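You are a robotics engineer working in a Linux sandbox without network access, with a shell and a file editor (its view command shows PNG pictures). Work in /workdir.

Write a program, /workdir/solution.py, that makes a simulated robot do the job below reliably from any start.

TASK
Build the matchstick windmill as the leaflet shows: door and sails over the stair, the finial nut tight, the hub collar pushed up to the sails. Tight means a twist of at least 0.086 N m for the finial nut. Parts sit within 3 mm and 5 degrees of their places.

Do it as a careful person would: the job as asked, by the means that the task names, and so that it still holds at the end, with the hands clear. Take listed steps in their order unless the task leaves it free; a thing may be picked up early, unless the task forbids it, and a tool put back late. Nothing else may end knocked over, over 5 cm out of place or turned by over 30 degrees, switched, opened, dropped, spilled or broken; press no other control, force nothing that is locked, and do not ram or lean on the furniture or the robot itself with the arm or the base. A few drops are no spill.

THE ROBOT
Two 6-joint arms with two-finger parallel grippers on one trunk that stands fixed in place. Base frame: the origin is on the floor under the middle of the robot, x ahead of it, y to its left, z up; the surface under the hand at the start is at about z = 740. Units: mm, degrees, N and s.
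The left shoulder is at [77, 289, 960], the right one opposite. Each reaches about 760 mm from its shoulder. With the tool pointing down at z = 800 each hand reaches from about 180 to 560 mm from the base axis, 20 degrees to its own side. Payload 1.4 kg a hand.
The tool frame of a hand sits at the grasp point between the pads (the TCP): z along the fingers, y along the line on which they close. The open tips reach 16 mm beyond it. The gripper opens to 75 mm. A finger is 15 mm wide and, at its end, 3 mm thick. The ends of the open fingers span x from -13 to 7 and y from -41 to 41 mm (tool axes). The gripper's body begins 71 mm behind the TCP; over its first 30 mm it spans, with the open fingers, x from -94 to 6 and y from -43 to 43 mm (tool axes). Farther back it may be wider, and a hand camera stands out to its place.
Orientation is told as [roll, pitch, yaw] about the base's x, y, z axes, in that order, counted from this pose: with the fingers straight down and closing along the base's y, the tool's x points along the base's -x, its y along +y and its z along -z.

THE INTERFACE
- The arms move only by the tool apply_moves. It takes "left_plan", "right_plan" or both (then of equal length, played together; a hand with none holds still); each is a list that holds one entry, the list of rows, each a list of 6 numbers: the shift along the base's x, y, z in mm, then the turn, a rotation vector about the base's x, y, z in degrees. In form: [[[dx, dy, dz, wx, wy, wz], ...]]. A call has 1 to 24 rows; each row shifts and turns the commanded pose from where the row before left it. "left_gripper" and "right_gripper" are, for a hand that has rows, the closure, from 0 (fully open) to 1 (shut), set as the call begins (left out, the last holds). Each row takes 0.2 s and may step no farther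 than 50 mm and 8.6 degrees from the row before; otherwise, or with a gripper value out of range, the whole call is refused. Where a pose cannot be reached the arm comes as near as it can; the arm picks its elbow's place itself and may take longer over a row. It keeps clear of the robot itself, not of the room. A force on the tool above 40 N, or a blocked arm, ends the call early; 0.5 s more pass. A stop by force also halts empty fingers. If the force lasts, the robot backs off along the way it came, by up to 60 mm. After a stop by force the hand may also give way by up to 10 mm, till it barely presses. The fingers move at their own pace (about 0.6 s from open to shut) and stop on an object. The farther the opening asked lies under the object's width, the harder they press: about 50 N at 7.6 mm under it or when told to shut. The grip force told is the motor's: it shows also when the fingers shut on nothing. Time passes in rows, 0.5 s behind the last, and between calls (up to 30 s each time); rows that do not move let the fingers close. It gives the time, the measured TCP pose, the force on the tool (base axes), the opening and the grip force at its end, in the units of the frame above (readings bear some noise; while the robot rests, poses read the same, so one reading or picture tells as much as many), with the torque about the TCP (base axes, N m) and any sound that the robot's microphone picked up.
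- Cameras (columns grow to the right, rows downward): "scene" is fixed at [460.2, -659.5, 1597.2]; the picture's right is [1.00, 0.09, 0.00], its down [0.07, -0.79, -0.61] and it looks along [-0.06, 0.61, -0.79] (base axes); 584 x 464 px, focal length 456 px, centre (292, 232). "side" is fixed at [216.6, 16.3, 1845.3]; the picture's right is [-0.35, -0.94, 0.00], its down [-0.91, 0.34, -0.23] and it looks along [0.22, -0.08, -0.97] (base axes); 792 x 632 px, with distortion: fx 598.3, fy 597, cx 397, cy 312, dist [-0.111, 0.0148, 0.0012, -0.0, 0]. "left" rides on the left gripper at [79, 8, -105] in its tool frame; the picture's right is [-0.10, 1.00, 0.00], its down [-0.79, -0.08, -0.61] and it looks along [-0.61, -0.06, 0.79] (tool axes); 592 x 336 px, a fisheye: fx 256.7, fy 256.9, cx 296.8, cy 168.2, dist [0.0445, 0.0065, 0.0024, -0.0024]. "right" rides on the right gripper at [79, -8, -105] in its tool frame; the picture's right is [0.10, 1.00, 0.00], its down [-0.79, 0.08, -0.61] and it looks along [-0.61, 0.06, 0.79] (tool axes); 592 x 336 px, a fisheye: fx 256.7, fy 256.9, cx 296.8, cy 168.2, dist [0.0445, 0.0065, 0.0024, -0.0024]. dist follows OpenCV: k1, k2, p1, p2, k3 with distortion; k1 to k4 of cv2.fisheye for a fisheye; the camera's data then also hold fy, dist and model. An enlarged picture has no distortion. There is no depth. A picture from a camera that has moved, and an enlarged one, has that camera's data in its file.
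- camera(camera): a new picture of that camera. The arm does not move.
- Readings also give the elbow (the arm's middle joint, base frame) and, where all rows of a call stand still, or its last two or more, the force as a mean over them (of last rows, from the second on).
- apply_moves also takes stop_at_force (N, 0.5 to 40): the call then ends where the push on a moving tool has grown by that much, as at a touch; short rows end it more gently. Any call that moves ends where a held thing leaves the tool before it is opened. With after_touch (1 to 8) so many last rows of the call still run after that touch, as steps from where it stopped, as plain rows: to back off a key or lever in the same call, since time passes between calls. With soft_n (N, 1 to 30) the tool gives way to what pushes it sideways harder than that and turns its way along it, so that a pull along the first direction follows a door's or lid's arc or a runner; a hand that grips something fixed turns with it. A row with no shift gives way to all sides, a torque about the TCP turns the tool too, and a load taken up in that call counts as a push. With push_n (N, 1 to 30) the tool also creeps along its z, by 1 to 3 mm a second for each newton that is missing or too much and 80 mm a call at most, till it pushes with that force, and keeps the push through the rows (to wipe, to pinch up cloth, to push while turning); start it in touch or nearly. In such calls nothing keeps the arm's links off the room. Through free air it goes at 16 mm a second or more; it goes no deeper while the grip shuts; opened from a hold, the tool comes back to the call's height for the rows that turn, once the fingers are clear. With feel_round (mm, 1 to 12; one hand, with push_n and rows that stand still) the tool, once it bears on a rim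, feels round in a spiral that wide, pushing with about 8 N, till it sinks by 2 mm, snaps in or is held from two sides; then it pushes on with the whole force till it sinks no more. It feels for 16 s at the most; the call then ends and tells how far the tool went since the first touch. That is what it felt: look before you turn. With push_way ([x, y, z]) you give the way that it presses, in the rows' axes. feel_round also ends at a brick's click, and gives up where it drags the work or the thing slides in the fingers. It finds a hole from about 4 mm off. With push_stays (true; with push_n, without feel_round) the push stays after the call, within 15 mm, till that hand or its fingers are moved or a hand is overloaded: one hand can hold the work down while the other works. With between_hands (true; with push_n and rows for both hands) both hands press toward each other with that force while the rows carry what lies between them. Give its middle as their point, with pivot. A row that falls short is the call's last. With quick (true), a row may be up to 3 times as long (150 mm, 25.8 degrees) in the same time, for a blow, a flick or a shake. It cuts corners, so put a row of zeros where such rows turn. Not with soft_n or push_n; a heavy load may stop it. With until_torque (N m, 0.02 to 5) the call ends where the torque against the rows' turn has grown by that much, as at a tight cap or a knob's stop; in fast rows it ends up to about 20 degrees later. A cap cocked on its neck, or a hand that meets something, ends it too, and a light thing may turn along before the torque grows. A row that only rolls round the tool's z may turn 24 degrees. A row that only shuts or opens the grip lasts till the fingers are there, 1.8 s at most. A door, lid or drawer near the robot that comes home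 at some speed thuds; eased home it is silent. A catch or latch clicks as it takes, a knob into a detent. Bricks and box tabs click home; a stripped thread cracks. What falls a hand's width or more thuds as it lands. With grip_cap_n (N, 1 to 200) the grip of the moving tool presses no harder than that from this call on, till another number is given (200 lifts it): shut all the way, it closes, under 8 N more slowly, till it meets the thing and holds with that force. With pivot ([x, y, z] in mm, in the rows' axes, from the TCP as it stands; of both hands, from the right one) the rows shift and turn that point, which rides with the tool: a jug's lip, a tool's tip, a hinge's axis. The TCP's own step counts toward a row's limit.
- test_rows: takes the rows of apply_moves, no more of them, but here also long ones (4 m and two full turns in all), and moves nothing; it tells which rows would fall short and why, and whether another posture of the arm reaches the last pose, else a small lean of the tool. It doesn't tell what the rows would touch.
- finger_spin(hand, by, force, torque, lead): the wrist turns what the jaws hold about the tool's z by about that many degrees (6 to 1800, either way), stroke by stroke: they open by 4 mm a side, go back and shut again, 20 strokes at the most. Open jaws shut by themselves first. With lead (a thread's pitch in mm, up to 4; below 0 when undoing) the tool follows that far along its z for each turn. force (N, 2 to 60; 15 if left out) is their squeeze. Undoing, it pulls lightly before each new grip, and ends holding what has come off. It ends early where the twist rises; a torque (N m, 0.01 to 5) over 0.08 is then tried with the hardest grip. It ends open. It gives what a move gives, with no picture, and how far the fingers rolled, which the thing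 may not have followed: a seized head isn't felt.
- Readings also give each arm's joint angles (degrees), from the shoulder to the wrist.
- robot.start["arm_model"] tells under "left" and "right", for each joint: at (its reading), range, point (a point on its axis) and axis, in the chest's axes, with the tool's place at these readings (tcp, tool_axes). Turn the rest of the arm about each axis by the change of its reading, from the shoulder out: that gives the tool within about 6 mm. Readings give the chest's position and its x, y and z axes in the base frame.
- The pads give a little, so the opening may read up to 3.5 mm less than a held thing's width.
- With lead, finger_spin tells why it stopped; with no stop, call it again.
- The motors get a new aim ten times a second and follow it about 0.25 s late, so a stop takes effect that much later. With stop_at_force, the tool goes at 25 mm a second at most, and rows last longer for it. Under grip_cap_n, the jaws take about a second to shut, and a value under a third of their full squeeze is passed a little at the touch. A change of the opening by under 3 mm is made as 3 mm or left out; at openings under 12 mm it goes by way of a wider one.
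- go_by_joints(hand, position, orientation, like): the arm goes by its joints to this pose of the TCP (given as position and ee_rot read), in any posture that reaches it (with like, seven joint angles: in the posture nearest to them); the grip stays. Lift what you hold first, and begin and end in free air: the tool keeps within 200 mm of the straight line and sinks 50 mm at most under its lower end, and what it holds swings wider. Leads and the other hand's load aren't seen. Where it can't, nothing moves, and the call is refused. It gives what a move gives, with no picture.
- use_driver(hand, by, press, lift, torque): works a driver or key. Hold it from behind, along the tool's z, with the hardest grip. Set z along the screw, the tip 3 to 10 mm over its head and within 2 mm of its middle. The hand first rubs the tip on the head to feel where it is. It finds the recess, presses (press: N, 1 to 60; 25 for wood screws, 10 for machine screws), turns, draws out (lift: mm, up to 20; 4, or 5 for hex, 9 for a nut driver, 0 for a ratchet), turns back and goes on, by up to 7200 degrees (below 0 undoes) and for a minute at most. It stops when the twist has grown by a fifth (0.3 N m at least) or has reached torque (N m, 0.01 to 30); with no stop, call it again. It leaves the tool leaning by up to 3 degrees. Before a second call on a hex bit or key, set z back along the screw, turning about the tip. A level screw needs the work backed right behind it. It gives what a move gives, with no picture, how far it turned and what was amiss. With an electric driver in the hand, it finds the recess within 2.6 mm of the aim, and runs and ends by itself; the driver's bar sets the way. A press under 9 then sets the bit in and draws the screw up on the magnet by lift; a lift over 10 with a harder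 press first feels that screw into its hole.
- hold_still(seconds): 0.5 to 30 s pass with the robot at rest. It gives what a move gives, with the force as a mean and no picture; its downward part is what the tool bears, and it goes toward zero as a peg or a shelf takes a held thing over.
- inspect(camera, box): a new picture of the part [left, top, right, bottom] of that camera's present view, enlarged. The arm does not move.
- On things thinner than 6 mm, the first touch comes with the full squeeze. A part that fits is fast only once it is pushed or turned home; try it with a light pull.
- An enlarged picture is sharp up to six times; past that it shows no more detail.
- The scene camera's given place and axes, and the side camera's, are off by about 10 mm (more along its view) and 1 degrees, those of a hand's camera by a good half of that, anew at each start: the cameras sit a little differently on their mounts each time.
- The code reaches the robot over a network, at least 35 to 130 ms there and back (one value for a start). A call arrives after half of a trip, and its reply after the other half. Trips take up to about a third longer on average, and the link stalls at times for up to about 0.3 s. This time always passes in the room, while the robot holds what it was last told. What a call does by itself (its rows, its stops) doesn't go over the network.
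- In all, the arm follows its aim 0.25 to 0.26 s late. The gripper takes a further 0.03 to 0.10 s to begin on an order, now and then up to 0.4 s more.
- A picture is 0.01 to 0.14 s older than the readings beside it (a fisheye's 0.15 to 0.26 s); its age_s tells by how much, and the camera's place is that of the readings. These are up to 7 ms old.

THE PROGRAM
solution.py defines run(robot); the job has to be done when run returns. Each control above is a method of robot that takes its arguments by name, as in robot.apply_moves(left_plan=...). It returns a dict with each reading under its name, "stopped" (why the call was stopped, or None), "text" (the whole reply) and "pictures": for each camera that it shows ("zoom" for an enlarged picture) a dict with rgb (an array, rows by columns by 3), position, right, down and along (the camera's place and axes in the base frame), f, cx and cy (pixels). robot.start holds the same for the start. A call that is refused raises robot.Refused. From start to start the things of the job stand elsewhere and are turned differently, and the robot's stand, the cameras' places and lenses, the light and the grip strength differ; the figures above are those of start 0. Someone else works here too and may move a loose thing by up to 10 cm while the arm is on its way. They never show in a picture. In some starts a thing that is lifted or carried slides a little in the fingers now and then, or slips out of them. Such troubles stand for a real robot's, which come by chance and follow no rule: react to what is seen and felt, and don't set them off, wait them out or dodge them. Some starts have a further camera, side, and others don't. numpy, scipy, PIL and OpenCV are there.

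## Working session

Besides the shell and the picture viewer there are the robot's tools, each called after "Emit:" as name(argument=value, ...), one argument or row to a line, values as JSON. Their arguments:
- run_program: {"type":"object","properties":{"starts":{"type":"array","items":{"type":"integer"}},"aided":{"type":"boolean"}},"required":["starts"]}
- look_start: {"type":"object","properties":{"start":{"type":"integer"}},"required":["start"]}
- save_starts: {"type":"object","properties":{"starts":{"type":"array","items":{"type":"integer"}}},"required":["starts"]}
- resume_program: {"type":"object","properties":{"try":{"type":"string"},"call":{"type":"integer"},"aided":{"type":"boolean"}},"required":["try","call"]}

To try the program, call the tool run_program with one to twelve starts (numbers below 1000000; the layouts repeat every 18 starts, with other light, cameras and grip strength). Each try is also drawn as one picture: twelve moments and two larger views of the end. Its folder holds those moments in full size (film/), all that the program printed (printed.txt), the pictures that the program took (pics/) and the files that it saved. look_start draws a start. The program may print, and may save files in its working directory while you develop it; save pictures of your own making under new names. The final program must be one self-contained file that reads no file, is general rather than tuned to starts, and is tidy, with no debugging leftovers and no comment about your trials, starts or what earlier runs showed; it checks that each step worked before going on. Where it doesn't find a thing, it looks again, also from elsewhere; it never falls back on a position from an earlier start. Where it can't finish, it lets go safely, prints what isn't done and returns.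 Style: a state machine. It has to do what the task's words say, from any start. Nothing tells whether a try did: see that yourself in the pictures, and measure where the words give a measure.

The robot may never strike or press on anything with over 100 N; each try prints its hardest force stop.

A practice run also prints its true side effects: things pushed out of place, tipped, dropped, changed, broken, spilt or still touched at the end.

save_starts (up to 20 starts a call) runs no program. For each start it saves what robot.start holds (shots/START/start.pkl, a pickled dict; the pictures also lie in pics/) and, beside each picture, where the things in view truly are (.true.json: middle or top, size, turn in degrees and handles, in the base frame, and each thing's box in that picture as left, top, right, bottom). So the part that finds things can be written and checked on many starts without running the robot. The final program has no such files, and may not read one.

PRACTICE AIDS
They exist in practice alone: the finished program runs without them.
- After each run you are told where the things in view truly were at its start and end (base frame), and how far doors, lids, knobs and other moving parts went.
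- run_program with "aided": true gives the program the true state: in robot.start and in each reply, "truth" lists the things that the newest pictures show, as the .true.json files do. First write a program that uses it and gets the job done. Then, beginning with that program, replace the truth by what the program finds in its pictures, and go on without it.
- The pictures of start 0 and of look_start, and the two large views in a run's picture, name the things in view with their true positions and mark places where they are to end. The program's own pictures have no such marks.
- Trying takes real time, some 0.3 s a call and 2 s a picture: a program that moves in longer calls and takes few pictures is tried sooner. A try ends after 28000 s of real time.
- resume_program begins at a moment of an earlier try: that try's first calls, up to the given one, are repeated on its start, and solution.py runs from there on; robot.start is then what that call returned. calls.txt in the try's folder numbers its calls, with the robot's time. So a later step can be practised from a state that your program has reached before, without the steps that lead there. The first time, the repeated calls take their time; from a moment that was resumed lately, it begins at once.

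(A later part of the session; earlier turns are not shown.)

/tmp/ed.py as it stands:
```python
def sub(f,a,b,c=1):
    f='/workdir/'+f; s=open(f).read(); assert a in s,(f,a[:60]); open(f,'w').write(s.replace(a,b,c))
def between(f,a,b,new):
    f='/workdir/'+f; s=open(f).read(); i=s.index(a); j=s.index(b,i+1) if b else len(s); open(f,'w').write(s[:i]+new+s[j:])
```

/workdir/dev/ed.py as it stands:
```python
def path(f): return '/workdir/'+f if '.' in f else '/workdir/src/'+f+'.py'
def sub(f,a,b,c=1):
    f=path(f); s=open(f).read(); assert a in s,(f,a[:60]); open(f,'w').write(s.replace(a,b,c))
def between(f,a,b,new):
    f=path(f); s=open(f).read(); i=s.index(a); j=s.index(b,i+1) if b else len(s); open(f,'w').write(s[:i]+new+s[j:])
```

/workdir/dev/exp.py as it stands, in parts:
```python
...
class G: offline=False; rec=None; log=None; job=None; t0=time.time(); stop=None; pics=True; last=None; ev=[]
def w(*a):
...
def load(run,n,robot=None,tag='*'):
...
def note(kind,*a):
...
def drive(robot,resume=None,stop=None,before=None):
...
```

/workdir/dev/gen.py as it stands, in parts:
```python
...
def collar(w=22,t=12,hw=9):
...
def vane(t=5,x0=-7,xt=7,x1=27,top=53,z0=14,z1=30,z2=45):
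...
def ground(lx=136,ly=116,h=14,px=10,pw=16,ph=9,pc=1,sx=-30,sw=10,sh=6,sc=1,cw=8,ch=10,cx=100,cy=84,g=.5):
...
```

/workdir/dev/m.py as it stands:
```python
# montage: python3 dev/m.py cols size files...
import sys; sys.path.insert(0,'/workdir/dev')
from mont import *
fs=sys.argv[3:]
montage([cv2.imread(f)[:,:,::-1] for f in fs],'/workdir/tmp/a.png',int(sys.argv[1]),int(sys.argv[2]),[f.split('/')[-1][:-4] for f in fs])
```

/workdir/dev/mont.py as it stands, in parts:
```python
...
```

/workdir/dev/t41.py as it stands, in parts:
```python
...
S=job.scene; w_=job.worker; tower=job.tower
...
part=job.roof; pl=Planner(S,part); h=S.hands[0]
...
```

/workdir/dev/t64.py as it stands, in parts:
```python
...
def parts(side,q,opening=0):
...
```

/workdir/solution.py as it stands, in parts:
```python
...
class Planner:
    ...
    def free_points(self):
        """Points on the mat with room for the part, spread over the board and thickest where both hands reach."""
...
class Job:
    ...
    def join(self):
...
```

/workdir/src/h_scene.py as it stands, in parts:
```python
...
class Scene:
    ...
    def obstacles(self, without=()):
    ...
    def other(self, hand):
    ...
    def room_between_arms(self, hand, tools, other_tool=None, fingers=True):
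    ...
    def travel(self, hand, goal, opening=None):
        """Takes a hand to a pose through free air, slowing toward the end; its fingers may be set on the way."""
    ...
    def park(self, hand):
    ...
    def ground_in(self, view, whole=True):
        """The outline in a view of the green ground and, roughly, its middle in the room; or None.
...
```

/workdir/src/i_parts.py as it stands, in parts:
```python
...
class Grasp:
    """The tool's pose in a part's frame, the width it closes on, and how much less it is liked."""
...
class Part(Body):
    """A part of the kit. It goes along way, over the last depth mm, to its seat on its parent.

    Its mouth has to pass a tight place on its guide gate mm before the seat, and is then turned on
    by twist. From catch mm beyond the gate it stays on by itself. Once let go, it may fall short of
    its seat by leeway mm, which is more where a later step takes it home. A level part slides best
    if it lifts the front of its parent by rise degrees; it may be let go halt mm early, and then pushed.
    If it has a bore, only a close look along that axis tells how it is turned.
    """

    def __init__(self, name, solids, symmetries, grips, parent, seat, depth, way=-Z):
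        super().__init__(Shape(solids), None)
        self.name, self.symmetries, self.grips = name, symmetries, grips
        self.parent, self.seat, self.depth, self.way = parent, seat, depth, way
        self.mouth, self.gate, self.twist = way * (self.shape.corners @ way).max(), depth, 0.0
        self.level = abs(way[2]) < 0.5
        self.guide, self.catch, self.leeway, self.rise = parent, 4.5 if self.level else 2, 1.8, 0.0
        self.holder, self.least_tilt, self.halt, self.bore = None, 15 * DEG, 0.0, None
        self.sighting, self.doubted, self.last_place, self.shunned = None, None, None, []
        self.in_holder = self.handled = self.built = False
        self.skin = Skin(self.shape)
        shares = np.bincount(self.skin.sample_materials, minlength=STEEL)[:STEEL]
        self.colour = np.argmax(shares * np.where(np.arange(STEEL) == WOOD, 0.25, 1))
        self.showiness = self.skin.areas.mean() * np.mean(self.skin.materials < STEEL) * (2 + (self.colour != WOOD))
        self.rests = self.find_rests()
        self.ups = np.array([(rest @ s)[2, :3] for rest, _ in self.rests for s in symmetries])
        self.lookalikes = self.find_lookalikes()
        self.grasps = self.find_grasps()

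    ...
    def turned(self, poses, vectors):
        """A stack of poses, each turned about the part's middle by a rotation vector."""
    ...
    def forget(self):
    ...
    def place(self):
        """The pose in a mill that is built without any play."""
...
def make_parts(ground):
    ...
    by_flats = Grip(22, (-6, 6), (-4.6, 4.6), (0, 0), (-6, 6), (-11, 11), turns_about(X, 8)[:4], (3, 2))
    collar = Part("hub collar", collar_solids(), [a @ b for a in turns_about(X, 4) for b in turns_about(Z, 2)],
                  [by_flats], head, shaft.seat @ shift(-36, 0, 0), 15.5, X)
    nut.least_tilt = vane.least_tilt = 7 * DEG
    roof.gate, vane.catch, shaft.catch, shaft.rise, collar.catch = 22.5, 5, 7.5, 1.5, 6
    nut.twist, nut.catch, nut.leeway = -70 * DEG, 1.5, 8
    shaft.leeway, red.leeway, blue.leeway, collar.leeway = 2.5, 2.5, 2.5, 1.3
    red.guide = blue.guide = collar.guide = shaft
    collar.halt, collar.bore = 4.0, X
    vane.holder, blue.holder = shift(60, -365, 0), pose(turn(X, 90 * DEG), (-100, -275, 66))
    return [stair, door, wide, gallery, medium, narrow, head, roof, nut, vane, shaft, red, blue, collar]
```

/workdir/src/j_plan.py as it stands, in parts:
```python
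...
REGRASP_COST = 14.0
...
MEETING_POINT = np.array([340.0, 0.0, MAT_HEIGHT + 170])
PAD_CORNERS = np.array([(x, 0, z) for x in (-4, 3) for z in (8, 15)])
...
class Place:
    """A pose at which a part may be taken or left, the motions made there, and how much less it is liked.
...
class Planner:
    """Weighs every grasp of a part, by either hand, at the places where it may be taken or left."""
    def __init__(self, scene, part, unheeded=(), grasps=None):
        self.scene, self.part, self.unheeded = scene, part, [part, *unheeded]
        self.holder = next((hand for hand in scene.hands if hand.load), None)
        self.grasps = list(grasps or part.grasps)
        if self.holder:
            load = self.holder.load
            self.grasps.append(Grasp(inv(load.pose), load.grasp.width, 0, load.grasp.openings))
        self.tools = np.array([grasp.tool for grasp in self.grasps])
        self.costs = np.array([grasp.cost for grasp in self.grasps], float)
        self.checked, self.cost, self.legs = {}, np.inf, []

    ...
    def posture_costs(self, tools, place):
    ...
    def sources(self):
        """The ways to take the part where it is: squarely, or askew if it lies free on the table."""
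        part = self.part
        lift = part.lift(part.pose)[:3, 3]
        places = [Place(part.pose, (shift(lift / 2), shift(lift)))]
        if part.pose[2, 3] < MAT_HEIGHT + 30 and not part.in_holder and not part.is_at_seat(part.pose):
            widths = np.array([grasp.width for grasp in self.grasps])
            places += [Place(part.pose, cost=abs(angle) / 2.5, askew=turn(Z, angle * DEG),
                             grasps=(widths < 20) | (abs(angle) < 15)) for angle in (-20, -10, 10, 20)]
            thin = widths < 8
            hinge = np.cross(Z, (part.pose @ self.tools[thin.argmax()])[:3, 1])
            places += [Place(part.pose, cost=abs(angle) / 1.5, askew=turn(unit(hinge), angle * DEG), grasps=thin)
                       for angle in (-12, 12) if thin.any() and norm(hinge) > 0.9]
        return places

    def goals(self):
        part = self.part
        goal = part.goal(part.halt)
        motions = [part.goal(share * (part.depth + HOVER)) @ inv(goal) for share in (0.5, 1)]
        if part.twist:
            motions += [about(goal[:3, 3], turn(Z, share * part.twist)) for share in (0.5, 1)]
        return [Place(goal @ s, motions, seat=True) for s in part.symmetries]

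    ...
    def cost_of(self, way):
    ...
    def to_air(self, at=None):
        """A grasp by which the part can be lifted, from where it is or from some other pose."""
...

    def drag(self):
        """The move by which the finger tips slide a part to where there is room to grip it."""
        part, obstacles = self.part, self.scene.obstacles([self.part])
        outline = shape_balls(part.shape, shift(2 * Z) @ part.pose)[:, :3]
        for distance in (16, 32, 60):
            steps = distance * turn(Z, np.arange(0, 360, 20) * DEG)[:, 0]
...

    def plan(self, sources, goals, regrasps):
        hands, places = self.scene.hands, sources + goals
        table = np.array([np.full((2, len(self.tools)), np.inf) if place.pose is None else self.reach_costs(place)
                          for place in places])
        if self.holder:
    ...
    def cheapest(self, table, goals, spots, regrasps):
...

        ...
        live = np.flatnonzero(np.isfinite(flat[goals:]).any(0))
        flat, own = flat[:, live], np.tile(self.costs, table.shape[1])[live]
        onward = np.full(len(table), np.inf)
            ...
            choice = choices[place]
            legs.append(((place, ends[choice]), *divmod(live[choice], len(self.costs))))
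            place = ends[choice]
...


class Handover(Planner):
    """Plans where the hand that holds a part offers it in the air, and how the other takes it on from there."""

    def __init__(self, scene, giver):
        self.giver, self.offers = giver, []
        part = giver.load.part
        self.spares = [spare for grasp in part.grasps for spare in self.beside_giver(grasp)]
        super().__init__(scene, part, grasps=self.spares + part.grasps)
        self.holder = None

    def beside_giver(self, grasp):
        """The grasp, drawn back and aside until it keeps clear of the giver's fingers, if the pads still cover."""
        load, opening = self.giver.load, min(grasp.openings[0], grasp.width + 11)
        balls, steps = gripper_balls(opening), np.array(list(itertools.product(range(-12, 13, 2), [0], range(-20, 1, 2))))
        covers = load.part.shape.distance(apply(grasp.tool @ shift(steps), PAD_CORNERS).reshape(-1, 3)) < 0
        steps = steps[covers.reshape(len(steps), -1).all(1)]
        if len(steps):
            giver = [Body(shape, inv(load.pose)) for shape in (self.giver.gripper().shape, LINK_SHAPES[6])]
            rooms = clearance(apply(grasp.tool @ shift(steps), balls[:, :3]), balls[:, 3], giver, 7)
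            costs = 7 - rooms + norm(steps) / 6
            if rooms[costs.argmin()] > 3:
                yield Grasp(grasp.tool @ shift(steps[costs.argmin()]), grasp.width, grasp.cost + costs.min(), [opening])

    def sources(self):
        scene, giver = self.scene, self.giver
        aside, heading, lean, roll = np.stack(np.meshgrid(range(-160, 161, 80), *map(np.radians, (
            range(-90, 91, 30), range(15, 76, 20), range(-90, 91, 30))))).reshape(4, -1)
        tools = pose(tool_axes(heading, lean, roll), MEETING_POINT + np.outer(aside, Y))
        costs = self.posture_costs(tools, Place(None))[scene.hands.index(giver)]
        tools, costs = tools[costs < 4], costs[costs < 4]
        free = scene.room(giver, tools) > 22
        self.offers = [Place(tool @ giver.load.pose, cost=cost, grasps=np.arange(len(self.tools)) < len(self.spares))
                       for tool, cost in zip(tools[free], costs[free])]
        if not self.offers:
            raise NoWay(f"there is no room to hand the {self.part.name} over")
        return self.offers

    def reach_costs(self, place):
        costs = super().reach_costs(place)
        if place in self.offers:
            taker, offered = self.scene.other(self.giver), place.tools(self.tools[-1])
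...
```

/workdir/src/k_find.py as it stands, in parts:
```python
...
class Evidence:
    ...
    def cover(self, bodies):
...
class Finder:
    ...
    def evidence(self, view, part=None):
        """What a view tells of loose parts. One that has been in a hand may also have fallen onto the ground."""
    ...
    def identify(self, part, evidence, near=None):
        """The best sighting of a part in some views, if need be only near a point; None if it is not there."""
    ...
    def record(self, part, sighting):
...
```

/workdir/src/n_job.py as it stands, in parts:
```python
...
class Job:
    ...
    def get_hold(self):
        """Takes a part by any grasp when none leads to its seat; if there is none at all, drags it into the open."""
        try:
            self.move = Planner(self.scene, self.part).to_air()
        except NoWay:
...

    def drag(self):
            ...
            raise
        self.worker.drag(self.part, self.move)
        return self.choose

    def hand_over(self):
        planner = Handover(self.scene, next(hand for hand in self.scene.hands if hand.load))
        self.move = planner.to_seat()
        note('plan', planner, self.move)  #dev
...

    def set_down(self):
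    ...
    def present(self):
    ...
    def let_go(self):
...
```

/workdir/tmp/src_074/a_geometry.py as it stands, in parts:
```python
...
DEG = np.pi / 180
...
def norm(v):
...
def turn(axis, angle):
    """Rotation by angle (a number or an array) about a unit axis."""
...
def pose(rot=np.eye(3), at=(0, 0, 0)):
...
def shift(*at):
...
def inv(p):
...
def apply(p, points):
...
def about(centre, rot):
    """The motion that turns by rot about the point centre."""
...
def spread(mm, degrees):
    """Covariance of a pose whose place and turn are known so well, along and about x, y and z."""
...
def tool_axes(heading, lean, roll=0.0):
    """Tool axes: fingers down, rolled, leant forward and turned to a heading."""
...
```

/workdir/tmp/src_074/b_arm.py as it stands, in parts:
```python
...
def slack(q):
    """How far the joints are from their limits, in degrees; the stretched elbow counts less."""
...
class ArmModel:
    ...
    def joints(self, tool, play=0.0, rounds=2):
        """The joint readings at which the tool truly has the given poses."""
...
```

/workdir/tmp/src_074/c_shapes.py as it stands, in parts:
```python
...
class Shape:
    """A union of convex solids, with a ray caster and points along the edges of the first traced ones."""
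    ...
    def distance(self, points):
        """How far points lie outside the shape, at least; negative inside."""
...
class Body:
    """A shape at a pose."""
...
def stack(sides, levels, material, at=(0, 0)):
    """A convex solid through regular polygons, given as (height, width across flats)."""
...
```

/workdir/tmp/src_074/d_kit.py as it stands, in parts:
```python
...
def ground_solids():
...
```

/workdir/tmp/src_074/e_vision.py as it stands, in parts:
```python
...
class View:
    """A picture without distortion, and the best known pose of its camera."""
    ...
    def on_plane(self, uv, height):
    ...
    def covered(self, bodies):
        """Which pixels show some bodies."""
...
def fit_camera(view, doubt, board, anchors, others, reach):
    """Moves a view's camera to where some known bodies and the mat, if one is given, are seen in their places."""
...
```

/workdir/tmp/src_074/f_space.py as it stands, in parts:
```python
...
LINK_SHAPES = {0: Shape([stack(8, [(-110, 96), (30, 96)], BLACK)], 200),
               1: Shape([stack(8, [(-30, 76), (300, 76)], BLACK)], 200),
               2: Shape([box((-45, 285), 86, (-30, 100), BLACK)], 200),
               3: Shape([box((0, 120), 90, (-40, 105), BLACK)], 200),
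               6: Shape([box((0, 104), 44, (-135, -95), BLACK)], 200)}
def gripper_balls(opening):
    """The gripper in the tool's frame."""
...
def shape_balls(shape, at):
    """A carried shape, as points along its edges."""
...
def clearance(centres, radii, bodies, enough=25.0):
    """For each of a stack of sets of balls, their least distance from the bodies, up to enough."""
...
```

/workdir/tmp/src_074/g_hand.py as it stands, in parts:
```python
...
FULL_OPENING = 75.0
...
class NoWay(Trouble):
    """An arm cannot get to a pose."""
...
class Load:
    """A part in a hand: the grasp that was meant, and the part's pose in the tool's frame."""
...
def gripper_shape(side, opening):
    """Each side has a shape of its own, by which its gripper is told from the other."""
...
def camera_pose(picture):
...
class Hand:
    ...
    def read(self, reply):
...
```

```bash
cd /workdir/dev; export OMP_NUM_THREADS=1 OPENBLAS_NUM_THREADS=1; cat > e78.py <<'E'
from ed import *
between('j_plan','class Handover(Planner):',None,'''class Handover(Planner):
    """Plans where a hand offers its load in the air, and how the other hand takes that on from there."""

    def __init__(self, scene, giver, load):
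        self.giver, self.load, self.offers = giver, load, []
        self.gripper = [Body(shape, inv(load.pose))
                        for shape in (gripper_shape(giver.side, load.grasp.width), LINK_SHAPES[6])]
        self.spares = [spare for grasp in load.part.grasps for spare in self.beside_giver(grasp)]
        super().__init__(scene, load.part, grasps=self.spares + load.part.grasps)
        self.holder = None

    def beside_giver(self, grasp):
        """The grasp, drawn back and aside until it keeps clear of the giver's fingers, if the pads still cover."""
        steps = np.array(list(itertools.product(range(-12, 13, 2), [0], range(-20, 1, 2))))
        covers = self.load.part.shape.distance(apply(grasp.tool @ shift(steps), PAD_CORNERS).reshape(-1, 3)) < 0
        steps, opening = steps[covers.reshape(len(steps), -1).all(1)], min(grasp.openings[0], grasp.width + 11)
        if len(steps):
            tools, balls = grasp.tool @ shift(steps), gripper_balls(opening)
            rooms = clearance(apply(tools, balls[:, :3]), balls[:, 3], self.gripper, 7)
            costs = grasp.cost + 7 - rooms + norm(steps) / 6
            if rooms[costs.argmin()] > 3:
                yield Grasp(tools[costs.argmin()], grasp.width, costs.min(), [opening])

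    def sources(self):
        aside, heading, lean, roll = np.stack(np.meshgrid(range(-160, 161, 80), *map(np.radians, (
            range(-90, 91, 30), range(15, 76, 20), range(-90, 91, 30))))).reshape(4, -1)
        tools = pose(tool_axes(heading, lean, roll), MEETING_POINT + np.outer(aside, Y))
        costs = self.posture_costs(tools, Place(None))[self.scene.hands.index(self.giver)]
        tools, costs = tools[costs < 4], costs[costs < 4]
        free = self.scene.room(self.giver, tools, without=[self.part]) > 22
        self.offers = [Place(tool @ self.load.pose, cost=cost, grasps=np.arange(len(self.tools)) < len(self.spares))
                       for tool, cost in zip(tools[free], costs[free])]
        if not self.offers:
            raise NoWay(f"there is no room to hand the {self.part.name} over")
        return self.offers

    def reach_costs(self, place):
        scene, costs = self.scene, super().reach_costs(place)
        if place in self.offers:
            costs[scene.hands.index(self.giver)] = np.inf
            able = np.isfinite(costs).any(0)
            if able.any():
                room = scene.room_between_arms(scene.other(self.giver), place.tools(self.tools[able]),
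                                               place.tools(inv(self.load.pose)), fingers=False)
                costs[:, able] += np.where(room > 15, (np.maximum(60 - room, 0) / 15) ** 2, np.inf)
        return costs
''')
sub('j_plan','''        self.costs = np.array([grasp.cost for grasp in self.grasps], float)
''','''        self.costs = np.array([[grasp.cost for grasp in self.grasps] for _ in scene.hands], float)
''')
sub('j_plan','np.tile(self.costs, table.shape[1])[live]','self.costs.ravel()[live]')
sub('j_plan','divmod(live[choice], len(self.costs))','divmod(live[choice], len(self.tools))')
sub('j_plan','''        hands, places = self.scene.hands, sources + goals
''','''        hands, places, self.checked = self.scene.hands, sources + goals, {}
''')
sub('j_plan','''    def drag(self):
''','''    def to_other_hand(self):
        """The grasp by which the part is best lifted to be handed over."""
        weighed = set()
        while True:
            move = self.to_air()
            choice = self.legs[0][1:]
            if choice in weighed:
                return move
            weighed.add(choice)
            onward = Handover(self.scene, move.hand, Load(self.part, move.grasp, inv(move.grasp.tool)))
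            self.costs[choice] += max(onward.cost_of(Planner.to_seat) - REGRASP_COST, 0) / 2

    def drag(self):
''')
sub('n_job','''        planner = Handover(self.scene, next(hand for hand in self.scene.hands if hand.load))
''','''        giver = next(hand for hand in self.scene.hands if hand.load)
        planner = Handover(self.scene, giver, giver.load)
''')
sub('n_job','Planner(self.scene, self.part).to_air()','Planner(self.scene, self.part).to_other_hand()')
sub('n_job','"""Takes a part by any grasp when none leads to its seat; if there is none at all, drags it into the open."""','"""Takes a part to hand it over, when no grasp leads to its seat; failing that, drags it into the open."""')
E
python3 e78.py; cat > t318.py <<'E'
from exp import *
import json
G.offline=True; G.rec=type('R',(),{'n':1})()
job,_=load('071_start300',672,tag='plan'); S=job.scene; p=job.part
for q in S.parts:
    if q.built: q.pose=q.place()
    else: q.pose=None
p.holder=None; p.in_holder=False; p.handled=True
def view(n,hi):
    f='/workdir/runs/074_start318/pics/%d_zoom'%n; P=json.load(open(f+'.json')); P['rgb']=cv2.imread(f+'.png')[:,:,::-1].copy()
    v=View(P,camera_pose(P),np.eye(4),S.ground.pose[:3,3],np.ones(3),[]); v.fit=type('F',(),dict(share=0,count=0))
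    o=S.ground_in(v,False)
    best=None; start=v.pose.copy()
    r,g,b=np.moveaxis(cv2.GaussianBlur(np.float32(v.rgb),(0,0),2),2,0); m=(g>1.06*np.maximum(r,b)+2)[::4,::4]
    uv=4.0*np.stack(np.indices(m.shape)[::-1],-1).reshape(-1,2)
    def sc(x):
        v.pose=shift(x[:3])@about(S.ground.pose[:3,3],turn(Z,x[3]*DEG/2))@start
        a=(v.covered([Body(Shape0,S.ground.pose)])&~v.covered([q for q in S.parts if q.built]))[::4,::4]
        return -(a&m).sum()/((a|m).sum()+1)
    x=np.r_[(S.ground.pose[:3,3]-v.on_plane(uv[m.ravel()],764).mean(0))[:2],0,0]; rng=np.random.default_rng(0); s=sc(x)
    for k in range(250):
        y=x+rng.normal(size=4)*12*0.988**k; t=sc(y)
        if t<s: x,s=y,t
    sc(x); built=[q for q in S.parts if q.built]
    for reach in (6,3): fit=fit_camera(v,spread(10,2),S.board,built+[S.ground],[],reach); v.pose=fit.pose
    v.doubt=spread(.3,.05); print(n,'%.2f %.2f'%(s,fit.share),fit.count); return v
Shape0=Shape(ground_solids()[:1],200)
V=[view(n,0) for n in (918,926,963,978)]
for vs in ([V[0]],[V[1]],[V[2]],[V[3]],V):
    s=job.finder.identify(p,[job.finder.evidence(v,p) for v in vs]); G.rec.n+=1
    if s: job.finder.record(p,s); print(p.centre-S.board.pose[:3,3]+[474,130,752]); keep=p.pose; p.pose=None
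    else: print('none')
p.pose=keep; pickle.dump(inv(S.board.pose)@keep,open('/workdir/tmp/v318.pkl','wb')); print((inv(S.board.pose)@keep).round(2).tolist())
for way in (Planner.to_seat,Planner.to_air,Planner.drag):
    t=time.time()
    try: m=way(Planner(S,p)); print(way.__name__,m.hand.name,(m.target-m.source)[:3,3],(m.source@m.grasp.tool)[:3,2],'%.1fs'%(time.time()-t))
    except NoWay as e: print(way.__name__,e,'%.1fs'%(time.time()-t))
E
python3 t318.py
```

```text
918 -0.70 0.74 1456
926 -0.70 0.70 1432
963 -0.58 0.54 1187
978 -0.64 0.57 1038
2  seen tail vane [-21.7 -32.2  17.9] up [0.07, -0.99, 0.11] s0.53 c1.3 lead 10.7 n1
[452.3  97.8 769.9]
3  seen tail vane [-22.2 -31.8  14.5] up [-0.0, -1.0, -0.0] s0.72 c1.5 lead 8.6 n1
[451.8  98.2 766.5]
4  seen tail vane [-29.1 -43.8  27.3] up [-0.95, 0.11, 0.29] s0.51 c1.8 lead 1.2 n1
[444.9  86.2 779.3]
5  seen tail vane [-21.9 -32.   14.5] up [-0.0, -1.0, 0.0] s0.68 c1.9 lead 18.9 n1
[452.1  98.  766.5]
6  seen tail vane [ -67.9 -136.7    8.5] up [0.26, -0.96, 0.08] s0.66 c1.4 lead 5.7 n1
[406.1  -6.7 760.5]
[[-0.02, -0.08, -1.0, -41.35], [0.97, 0.25, -0.04, -144.92], [0.26, -0.96, 0.08, 4.05], [0.0, 0.0, 0.0, 1.0]]
to_seat right [-46.5  20.5  -1.6] [-0.1  0.3 -1. ] 1.1s
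to_air right [-0. -0. -0.] [ 0.1  0.3 -1. ] 0.1s
drag right [16.  0. -0.] [ 0. -0. -1.] 0.9s
```

```bash
cd /workdir/dev; export OMP_NUM_THREADS=1 OPENBLAS_NUM_THREADS=1; sed -i 's/^V=.*/V=[view(n,0) for n in (918,926,978)]/; s/^for vs in .*/for vs in (V,):/; s/for v in vs\])/for v in vs],S.ground.pose[:3,3]+[-37,-32,14])/' t318.py; python3 t318.py; cat > t318b.py <<'E'
from exp import *
G.offline=True; G.pics=False
rel=pickle.load(open('/workdir/tmp/v318.pkl','rb'))
for run,n in (('071_start300',672),('061_start90',581),('061_start100',740),('052_start56',697),('061_start111',615),('065_start155',589)):
    job,_=load(run,n,tag='plan'); S=job.scene; p=job.part; p.holder=None; p.in_holder=False; p.handled=True
    p.pose=S.board.pose@rel; print(run,S.board.pose[:2,3],end=' ')
    for way in (Planner.to_air,Planner.drag):
        t=time.time()
        try: pl=Planner(S,p); m=way(pl); print(way.__name__,m.hand.name,(m.target-m.source)[:3,3],(m.source@m.grasp.tool)[:3,2],'%.1fs'%(time.time()-t),end=' ')
        except NoWay as e: print(way.__name__,'no %.1fs'%(time.time()-t),end=' ')
    flat=[r for r,t in p.rests if abs(r[2,1])>.9]; pt=Planner(S,p).free_points()[0]; print('| flat:',end=' ')
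    for r in flat:
        p.pose=pose(turn(Z,1.),pt)@r; pl=Planner(S,p); print('%.1f'%pl.cost_of(Planner.to_seat),''.join('LR'[h]+str(pl.grasps[g].width) for _,h,g in pl.legs),end=' ')
    print()
E
python3 t318b.py; cat ../runs/073_start300/solution.py; sed -n '/680 == plan/,$p' ../runs/073_start300/log.txt | head -20
```

```text
918 -0.70 0.74 1456
926 -0.70 0.70 1432
978 -0.64 0.57 1038
none
071_start300 [481.4 120.8] to_air right [-0. -0. -0.] [ 0.1  0.3 -1. ] 0.1s drag no 5.5s | flat: inf  inf  
061_start90 [482.8  10. ] to_air right [-0. -0. -0.] [-0.1  0.3 -1. ] 0.1s drag no 4.6s | flat: inf  inf  
061_start100 [522.9 188. ] to_air right [-0. -0. -0.] [ 0.4  0.2 -0.9] 0.1s drag no 4.1s | flat: inf  inf  
052_start56 [368.   95.7] to_air right [-0. -0. -0.] [-0.1  0.3 -1. ] 0.1s drag no 4.3s | flat: 75.3 R34R34 88.0 R34L34 
061_start111 [369.8 175. ] to_air right [-0. -0. -0.] [-0.1  0.3 -1. ] 0.1s drag no 4.0s | flat: 50.2 R34 inf  
065_start155 [493.4 209.7] to_air left [-0. -0. -0.] [ 0.1  0.3 -1. ] 0.1s drag no 4.2s | flat: inf  inf  
import sys; sys.path.insert(0,'/workdir/dev')
from exp import *
def before(job):
    h=job.scene.hands[1]; mode=open('/workdir/tmp/mode').read().strip()
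    if mode=='false': h.load.pose=about(PAD,turn(Y,-15*DEG))@h.load.pose
    else: h.load.pose=about(PAD,turn(Y,float(mode)*DEG))@h.load.pose; h.load.to_be_righted=True
    return job.plan
def run(robot):
    drive(robot,resume=('071_start300',680),before=before,stop=lambda j,n: j.parts[9].built or len(G.ev)>5)
680 == plan tail vane 1571s
680  plan RL cost 25.9 w 5 open None 21 lean 17 q [39. 49. 86. 41. 73. 98.]
680 == set_down tail vane 1572s
687  confirm [0.5 0.4 0.0|0.0 -0.0 -0.1] s0.77 c1.0 cam 0.78/98
687 == locate tail vane 1591s
687 == make_room tail vane 1591s
687 == plan tail vane 1591s
687  plan L cost 6.2 w 5 open 21 21 lean 40 q [ 23.  26.  84.  29. 105.  18.]
687 == take tail vane 1591s
692  confirm [0.2 0.2 -0.0|0.0 -0.0 -1.7] s0.65 c1.0 cam 0.76/96
694  missed [-1.4 -0.6 -1.5|-0.2 -0.5 -0.1]
695  closed 4.7 5
697  load [-0.0 1.6 -0.4|-0.5 -0.2 -0.7] s0.57 c0.9 n5 cam 0.81/148
697 == plan tail vane 1614s
697  plan L cost 0.4 w 5 open None 21 lean 39 q [ 23.  27.  83.  30. 105.  19.]
697 == present tail vane 1614s
704  joint own [-0.6 0.9 0.6|-0.1 0.2 -0.1] 0.34 par [-0.7 0.4 -0.2|-0.3 0.0 -0.6] 0.80 hand [-0.6 0.8 0.7|0.0 0.0 -0.0] 0.62 1.0 0.8
704  joint own [-0.6 0.9 0.6|-0.1 0.2 -0.1] 0.34 par [-0.8 0.5 -0.3|-0.2 0.0 -0.6] 0.80 hand [-0.6 0.9 0.6|0.0 0.0 -0.0] 0.62 1.0 0.8
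704  load [4.2 0.3 5.9|0.6 -0.6 -0.6] s0.73 c2.0 n5 cam 0.00/0 0.91/239
704  joint own [0.3 0.1 0.4|0.3 -0.1 0.1] 0.55 par [-0.7 0.4 -0.1|-0.3 -0.0 -0.7] 0.79 hand [-0.7 0.9 0.9|0.0 0.0 0.0] 0.59 1.0 0.8
Traceback (most recent call last):
  File "/workdir/dev/t318.py", line 33, in <module>
    p.pose=keep; pickle.dump(inv(S.board.pose)@keep,open('/workdir/tmp/v318.pkl','wb')); print((inv(S.board.pose)@keep).round(2).tolist())
           ^^^^
NameError: name 'keep' is not defined
```

```bash
cd /workdir/dev; export OMP_NUM_THREADS=1 OPENBLAS_NUM_THREADS=1; sed -i 's/^for vs in .*/for vs in (V,V,V,V[1:],V[:1],V[:1],V[2:],V[1:2]):/' t318.py; rm -f ../tmp/o/*; python3 t318.py; sed -i '/flat=\[r for/,/^        p.pose=pose/d' t318b.py; python3 t318b.py; python3 m.py 3 450 $(ls ../tmp/o/* | head -3)
```

```text
918 -0.70 0.74 1456
926 -0.70 0.70 1432
978 -0.64 0.57 1038
none
3  seen tail vane [-21.3 -31.8  14.5] up [-0.0, -1.0, 0.0] s0.62 c1.7 lead 33.5 n2
[452.7  98.2 766.5]
4  seen tail vane [-22.1 -31.6  14.4] up [-0.0, -1.0, -0.0] s0.59 c1.7 lead 31.8 n2
[451.9  98.4 766.4]
5  seen tail vane [-22.1 -31.7  14.7] up [-0.01, -1.0, 0.01] s0.67 c1.8 lead 26.1 n2
[451.9  98.3 766.7]
6  seen tail vane [-23.2 -28.8  21.5] up [0.11, -0.99, 0.04] s0.57 c1.3 lead 9.7 n1
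[450.8 101.2 773.5]
7  seen tail vane [-20.7 -31.7  14.5] up [-0.0, -1.0, 0.0] s0.56 c1.5 lead 9.3 n1
[453.3  98.3 766.5]
8  seen tail vane [-21.9 -31.9  14.5] up [-0.0, -1.0, -0.0] s0.66 c1.9 lead 11.4 n1
[452.1  98.1 766.5]
9  seen tail vane [-22.3 -31.7  14.5] up [-0.0, -1.0, -0.0] s0.72 c1.5 lead 8.9 n1
[451.7  98.3 766.5]
[[-0.23, -0.0, 0.97, -45.91], [-0.97, 0.0, -0.23, -16.47], [-0.0, -1.0, -0.0, 14.52], [0.0, 0.0, 0.0, 1.0]]
to_seat no hand can take the tail vane to its place 1.1s
to_air no hand can take the tail vane to its place 0.1s
drag left [ -8.  -13.9  -0. ] [ 0.6  0.5 -0.7] 0.6s
071_start300 [481.4 120.8] to_air no 0.1s drag left [ -8.  -13.9  -0. ] [ 0.6  0.5 -0.7] 0.6s 
061_start90 [482.8  10. ] to_air no 0.1s drag right [ 30. -52.  -0.] [ 0.6  0.5 -0.7] 2.4s 
061_start100 [522.9 188. ] to_air no 0.2s drag left [-16.  -27.7  -0. ] [ 0.6  0.5 -0.7] 2.6s 
052_start56 [368.   95.7] to_air no 0.1s drag right [  2.8 -15.8  -0. ] [ 0.6  0.5 -0.7] 0.7s 
061_start111 [369.8 175. ] to_air no 0.1s drag right [ -2.8 -15.8  -0. ] [ 0.6  0.5 -0.7] 0.5s 
065_start155 [493.4 209.7] to_air no 0.1s drag left [ 30. -52.  -0.] [ 0.6  0.5 -0.7] 2.2s 
```

View /workdir/tmp/a.png

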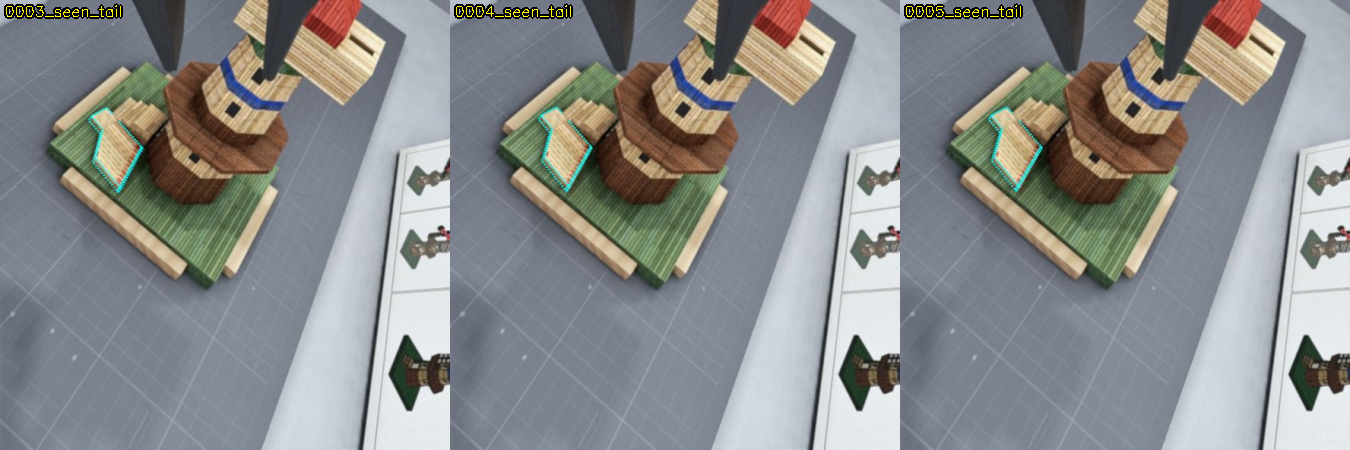

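```bash
cd /workdir/dev; export OMP_NUM_THREADS=1 OPENBLAS_NUM_THREADS=1; cat > e79.py <<'E'
from ed import *
sub('i_parts','''    If it has a bore, only a close look along that axis tells how it is turned.
''','''    If it has a bore, only a close look along that axis tells how it is turned. It is not put on its
    seat by a grip wider than widest_hold.
''')
sub('i_parts','self.holder, self.least_tilt, self.halt, self.bore = None, 15 * DEG, 0.0, None','self.holder, self.least_tilt, self.halt, self.bore, self.widest_hold = None, 15 * DEG, 0.0, None, FULL_OPENING')
sub('i_parts','''    collar.halt, collar.bore = 4.0, X
''','''    collar.halt, collar.bore, vane.widest_hold = 4.0, X, 5
''')
sub('j_plan','''        self.costs = np.array([[grasp''','''        self.widths = np.array([grasp.width for grasp in self.grasps])
        self.costs = np.array([[grasp''')
sub('j_plan','''            widths = np.array([grasp.width for grasp in self.grasps])
''','')
sub('j_plan','grasps=(widths < 20)','grasps=(self.widths < 20)')
sub('j_plan','thin = widths < 8','thin = self.widths < 8')
sub('j_plan','[Place(goal @ s, motions, seat=True) for s in part.symmetries]','[Place(goal @ s, motions, seat=True, grasps=self.widths <= part.widest_hold) for s in part.symmetries]')
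E
python3 e79.py; cat > ../solution.py <<'E'
import sys; sys.path.insert(0,'/workdir/dev')
from exp import *
DROPS=eval(open('/workdir/tmp/mode').read())
def before(job):
    S=job.scene; p=job.part; present=job.present
    def drop():
        if not DROPS: return present()
        h=next(h for h in S.hands if h.load); x,y,z=DROPS.pop(0); S.park(S.other(h))
        opts=[]
        for hd,lean,roll in itertools.product(range(-60,61,20),(10,30,50),range(-90,91,45)):
            T=pose(tool_axes(hd*DEG,lean*DEG,roll*DEG)); T=shift(apply(S.board.pose,(x,y,z))-apply(T@h.load.pose,p.shape.centre))@T
            if slack(h.model.joints(T))>10 and .25<abs(T[2,1]): opts.append((S.room(h,T[None],25,shape_balls(p.shape,h.load.pose))[0],len(opts),T))
        w('DROP',x,y,z,max(opts)[0]); S.travel(h,max(opts)[2]); p.pose=h.tool@h.load.pose; p.forget(); job.worker.let_go(h,25); job.move=None
        job.setbacks.clear(); job.carries.clear()
        return job.choose
    drop.__name__='present'; job.present=drop
    return drop
def run(robot):
    drive(robot,resume=('071_start300',680),before=before,stop=lambda j,n: j.parts[9].built or j.setbacks[j.part]>3 or time.time()-G.t0>LIMIT[0])
LIMIT=[1e9]
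_b=before
def before(job):
    G.t0=time.time(); LIMIT[0]=600
    return _b(job)
E
cp ../solution.py drop_stub.py; echo "[(-100,-90,50),(-22,-42,62)]" > ../tmp/mode; cd ..; python3 build.py tmp/try.py; python3 -m pyflakes tmp/try.py 2>&1 | head
```

```text
unused names: []
unused members: []
long lines: 0 lines 3763
python3.13: No module named pyflakes
```

Emit:
resume_program(
  try="071_start300",
  call=680,
)

```text
start 300: the program ran to its end; ended at 1721 s after 131 calls; force stops 0; side effects: none; picture: runs/075_start300/film.png
truly, at the start (base frame, mm): door tier middle [588.0, 494.0, 772.0], turned -99.0 degrees; wide tier middle [334.0, 125.0, 772.0], turned -72.0 degrees; mill gallery middle [307.0, 399.0, 763.0], turned 11.0 degrees; medium tier middle [473.0, 527.0, 772.0], turned -1.0 degrees; narrow tier middle [416.0, 409.0, 772.0], turned 32.0 degrees; door stair middle [365.0, 235.0, 758.0], turned 53.0 degrees; mill head middle [590.0, -15.0, 781.0], turned 56.0 degrees; mill roof middle [557.0, -169.0, 763.0], turned 179.0 degrees; tail vane middle [543.0, -235.0, 778.0], turned -90.0 degrees; wind shaft middle [400.0, -10.0, 760.0], turned -90.0 degrees; sail arm middle [402.0, -218.0, 764.0], turned 85.0 degrees; sail arm middle [374.0, -145.0, 818.0], turned -99.0 degrees; hub collar middle [374.0, -240.0, 763.0], turned -90.0 degrees; finial nut middle [425.0, -121.0, 761.0], turned -111.0 degrees; rubbing cork middle [319.0, -432.0, 771.0], turned -90.0 degrees; burnisher middle [389.0, -432.0, 779.0], turned -90.0 degrees
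truly, at the end (base frame, mm): door tier middle [499.0, 130.0, 784.0], turned -88.0 degrees; wide tier middle [499.0, 130.0, 814.0], turned 2.0 degrees; mill gallery middle [499.0, 131.0, 838.0], turned -178.0 degrees; medium tier middle [499.0, 131.0, 862.0], turned 1.0 degrees; narrow tier middle [499.0, 131.0, 892.0], turned 91.0 degrees; door stair middle [451.0, 130.0, 770.0], turned -91.0 degrees; mill head middle [506.0, 131.0, 931.0], turned -90.0 degrees; mill roof middle [499.0, 131.0, 939.0], turned 180.0 degrees; tail vane middle [541.0, 132.0, 941.0], turned -90.0 degrees; wind shaft middle [400.0, -10.0, 760.0], turned -90.0 degrees; sail arm middle [402.0, -218.0, 764.0], turned 85.0 degrees; sail arm middle [374.0, -145.0, 818.0], turned 158.0 degrees; hub collar middle [374.0, -240.0, 763.0], turned -90.0 degrees; finial nut middle [499.0, 131.0, 962.0], turned -143.0 degrees; mill ground middle [489.0, 130.0, 763.0], turned -90.0 degrees; windmill kit board middle [474.0, 130.0, 759.0], turned -90.0 degrees
stopped at accept tail vane
calls 811 366s
```

```bash
cd /workdir; cut -c1-150 runs/075_start300/log.txt | grep -v "joint own\|rel" | head -90; ls runs/075_start300/o | tr '\n' ' '
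```

```text
680 == present tail vane 0s
680 DROP -100 -90 50 25.0
683 == locate tail vane 14s
689  bymill 0.80/209 [1.4 0.6 1.9|-0.0 0.4 0.3]
695  seen tail vane [-76.8 -82.4   2.5] up [0.0, -1.0, -0.0] s0.63 c1.9 lead 10.4 n1
699  seen tail vane [-76.2 -82.1   2.8] up [0.0, -1.0, 0.0] s0.69 c1.9 lead 23.7 n2
699 == make_room tail vane 41s
699 == plan tail vane 44s
699 == get_hold tail vane 45s
703  confirm [-1.2 0.1 -0.0|0.0 0.0 0.5] s0.61 c1.9 cam 0.83/322
704  missed [1.2 -0.5 2.1|-0.0 -0.2 -0.2]
705  closed 32.5 34
707  load [-0.9 -0.9 0.6|-0.9 3.2 1.8] s0.66 c2.2 n5 cam 0.81/305
707 == hand_over tail vane 72s
707  plan L cost 8.7 w 5 open 16 16 lean 40 q [ 23.  25.  83.  30. 105.  18.]
709  load [-0.1 -0.2 0.9|-1.5 0.8 0.3] s0.70 c2.3 n1 cam 0.92/614
713  confirm [-0.7 1.4 0.8|3.3 -0.2 -2.2] s0.76 c1.7 cam 0.78/371
714  missed [0.4 -1.3 -0.2|0.0 0.0 0.2]
715  closed 4.7 5
720  load [-1.2 0.3 -0.7|0.5 0.9 -1.6] s0.64 c1.2 n1 cam 0.86/471
720 == plan tail vane 103s
720  plan L cost 1.3 w 5 open None 16 lean 42 q [ 23.  24.  86.  27. 105.  18.]
720 == present tail vane 103s
720 DROP -22 -42 62 12.767428054161442
724 == locate tail vane 113s
733  seen tail vane [ 30.1 -98.1   8. ] up [-0.0, -1.0, -0.01] s0.70 c1.6 lead 14.7 n1
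737  seen tail vane [  34.4 -101.1    2.6] up [0.0, -1.0, -0.0] s0.61 c1.7 lead 27.6 n2
737 == make_room tail vane 136s
737 == plan tail vane 141s
737 == get_hold tail vane 142s
743  confirm [0.0 0.0 0.0|0.0 0.0 -0.0] s0.00 c-2.5 cam 0.69/182
743  seen tail vane [  44.  -159.8    5.3] up [-0.12, -0.98, 0.15] s0.68 c2.1 lead 9.3 n1
743 == locate tail vane 193s
746  seen tail vane [  44.  -160.     2.4] up [-0.0, -1.0, 0.0] s0.62 c1.9 lead 28.6 n2
746 == make_room tail vane 201s
746 == plan tail vane 205s
746 == get_hold tail vane 206s
750  confirm [-0.3 -0.2 -0.0|0.0 -0.0 -0.3] s0.62 c1.6 cam 0.78/128
752  missed [-0.8 -0.8 0.7|0.1 -0.2 0.1]
753  closed 32.5 34
755  load [0.0 0.2 -0.0|1.9 0.2 0.2] s0.66 c1.6 n5 cam 0.84/159
755 == hand_over tail vane 244s
755  plan LL cost 40.7 w 5 open 16 16 lean 45 q [ 30.  23. 134.  19. 135.  89.]
757  load [-0.3 0.3 0.2|0.0 -0.0 0.2] s0.62 c1.7 n1 cam 0.87/573
762  confirm [-0.6 -1.4 -0.9|-0.9 0.8 -0.4] s0.91 c1.3 cam 0.79/381
763  missed [-1.9 0.7 0.1|-0.2 0.3 0.1]
764  closed 4.7 5
769  load [-1.2 -0.7 0.0|-0.6 0.7 -1.9] s0.63 c0.3 n1 cam 0.78/362
769 == plan tail vane 283s
769  plan LL cost 23.4 w 5 open None 16 lean 43 q [ 29.  23. 134.  18. 133.  87.]
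769 == set_down tail vane 284s
773  load [0.2 -0.1 0.5|0.3 -0.1 0.0] s0.70 c0.9 n1 cam 0.92/148
779  confirm [0.1 0.3 0.0|0.0 0.0 -0.2] s0.80 c0.9 cam 0.92/97
779 == locate tail vane 305s
779 == make_room tail vane 305s
779 == plan tail vane 305s
779  plan L cost 2.3 w 5 open 21 21 lean 40 q [ 23.  26.  84.  29. 105.  18.]
779 == take tail vane 305s
784  confirm [0.3 0.2 0.0|-0.0 -0.0 -0.0] s0.57 c1.5 cam 0.74/79
785  missed [-0.4 0.4 0.1|0.0 0.3 -0.1]
786  closed 4.7 5
788  load [-1.6 -2.9 -4.5|-5.6 2.2 0.6] s0.52 c1.5 n5 cam 0.80/106
788 == plan tail vane 320s
788  plan L cost 1.3 w 5 open None 21 lean 35 q [ 22.  30.  76.  38. 102.  18.]
788 == present tail vane 320s
795  load [-2.8 0.2 2.1|0.1 4.4 -0.2] s0.68 c2.0 n1 cam 0.71/5 0.84/178
795 == join tail vane 338s
801  load [-0.1 -0.1 -0.1|-0.1 0.2 0.7] s0.65 c2.0 n5 cam 0.00/0 0.88/196
802  peck 8.2 [-2.   0.9 -0.5]
804  entered 8.2 0.5
807  push -0.9 [ 4.9 -1.6  0.6]
807 == let_go tail vane 358s
811  seat 1.1 aside 0.7 abs [-0.8 2.6 0.3|1.3 -0.2 1.5]
811 == accept tail vane 366s
0691_joint0_tail.jpg 0691_joint1_tail.jpg 0695_seen_tail.jpg 0699_seen_tail.jpg 0703_confirm_tail.jpg 0707_load0_tail.jpg 0709_load0_tail.jpg 0713_confirm_tail.jpg 0720_load0_tail.jpg 0730_joint0_tail.jpg 0730_joint1_tail.jpg 0733_seen_tail.jpg 0737_seen_tail.jpg 0743_confirm_tail.jpg 0743_seen_tail.jpg 0746_seen_tail.jpg 0750_confirm_tail.jpg 0755_load0_tail.jpg 0757_load0_tail.jpg 0762_confirm_tail.jpg 0769_load0_tail.jpg 0773_load0_tail.jpg 0779_confirm_tail.jpg 0784_confirm_tail.jpg 0788_load0_tail.jpg 0795_joint0_tail.jpg 0795_joint1_tail.jpg 0795_load0_tail.jpg 0795_load1_tail.jpg 0801_joint0_tail.jpg 0801_joint1_tail.jpg 0801_load0_tail.jpg 0801_load1_tail.jpg 0804_joint0_tail.jpg 0804_joint1_tail.jpg 0807_joint0_tail.jpg 0807_joint1_tail.jpg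 0811_joint0_tail.jpg 0811_joint1_tail.jpg 
```

```bash
cd /workdir/dev; export OMP_NUM_THREADS=1 OPENBLAS_NUM_THREADS=1; python3 m.py 4 330 ../runs/075_start300/o/{0707_load0,0713_confirm,0762_confirm,0743_seen}_tail.jpg; cp drop_stub.py ../solution.py; cat >> ../solution.py <<'E'
_c=before
def before(job):
    S=job.scene; p=job.part; ho=job.hand_over; gh=job.get_hold; N=[1,0]
    def lay():
        if not N[0]: return ho()
        N[0]-=1; N[1]=2
        flat=[r for r,t in p.rests if abs(r[2,1])>.9]; P=[]
        for r,yaw,x,y in itertools.product(flat,range(0,360,15),(-32,-26,-20),(-40,-34,34,40)):
            at=S.board.pose@pose(turn(Z,yaw*DEG),(x,y,12))@r; b=shape_balls(p.shape,shift(0,0,2)@at)
            if clearance(b[None,:,:3],b[:,3],S.obstacles([p]))[0]>1: P.append(Place(at,cost=abs(y)/6-x/6))
        m=Planner(S,p).plan([Place(None)],P,0); w('LAY',(inv(S.board.pose)@m.target)[:3,3]); job.worker.set_down(m); p.forget(); job.move=None
        return job.choose
    def get():
        if not N[1]: return gh()
        N[1]-=1; return job.drag
    lay.__name__='hand_over'; get.__name__='get_hold'; job.hand_over=lay; job.get_hold=get
    return _c(job)
E
echo "[(-110,110,50)]" > ../tmp/mode; python3 - <<'E'
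from ed import *
sub('n_job','''        self.worker.drag(self.part, self.move)
''','''        note('drag', self.move.hand.name, (self.move.target - self.move.source)[:3, 3])  #dev
        self.worker.drag(self.part, self.move)
''')
E
```

```text
(no output)
```

View /workdir/tmp/a.png

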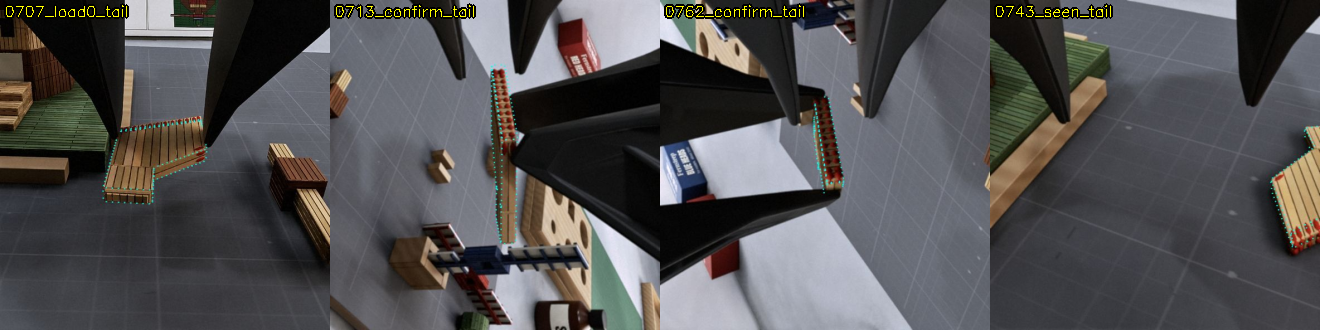

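Emit:
resume_program(
  try="071_start300",
  call=680,
)

```text
start 300: the program ran to its end; ended at 1569 s after 104 calls; force stops 0; side effects: none; picture: runs/076_start300/film.png
truly, at the start (base frame, mm): door tier middle [588.0, 494.0, 772.0], turned -99.0 degrees; wide tier middle [334.0, 125.0, 772.0], turned -72.0 degrees; mill gallery middle [307.0, 399.0, 763.0], turned 11.0 degrees; medium tier middle [473.0, 527.0, 772.0], turned -1.0 degrees; narrow tier middle [416.0, 409.0, 772.0], turned 32.0 degrees; door stair middle [365.0, 235.0, 758.0], turned 53.0 degrees; mill head middle [590.0, -15.0, 781.0], turned 56.0 degrees; mill roof middle [557.0, -169.0, 763.0], turned 179.0 degrees; tail vane middle [543.0, -235.0, 778.0], turned -90.0 degrees; wind shaft middle [400.0, -10.0, 760.0], turned -90.0 degrees; sail arm middle [402.0, -218.0, 764.0], turned 85.0 degrees; sail arm middle [374.0, -145.0, 818.0], turned -99.0 degrees; hub collar middle [374.0, -240.0, 763.0], turned -90.0 degrees; finial nut middle [425.0, -121.0, 761.0], turned -111.0 degrees; rubbing cork middle [319.0, -432.0, 771.0], turned -90.0 degrees; burnisher middle [389.0, -432.0, 779.0], turned -90.0 degrees
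truly, at the end (base frame, mm): door tier middle [499.0, 130.0, 784.0], turned -89.0 degrees; wide tier middle [499.0, 130.0, 814.0], turned 2.0 degrees; mill gallery middle [499.0, 131.0, 838.0], turned -178.0 degrees; medium tier middle [499.0, 131.0, 862.0], turned 1.0 degrees; narrow tier middle [499.0, 131.0, 892.0], turned 90.0 degrees; door stair middle [451.0, 130.0, 770.0], turned -91.0 degrees; mill head middle [506.0, 131.0, 931.0], turned -91.0 degrees; mill roof middle [499.0, 131.0, 939.0], turned 179.0 degrees; tail vane middle [541.0, 130.0, 941.0], turned -91.0 degrees; wind shaft middle [400.0, -10.0, 760.0], turned -90.0 degrees; sail arm middle [402.0, -218.0, 764.0], turned 85.0 degrees; sail arm middle [374.0, -145.0, 818.0], turned 168.0 degrees; hub collar middle [374.0, -240.0, 763.0], turned -90.0 degrees; finial nut middle [499.0, 131.0, 962.0], turned -144.0 degrees; mill ground middle [489.0, 130.0, 763.0], turned -90.0 degrees; windmill kit board middle [474.0, 130.0, 759.0], turned -90.0 degrees
setback: no hand can take the tail vane to its place
setback: no hand can take the tail vane to its place
stopped at accept tail vane
calls 784 222s
```

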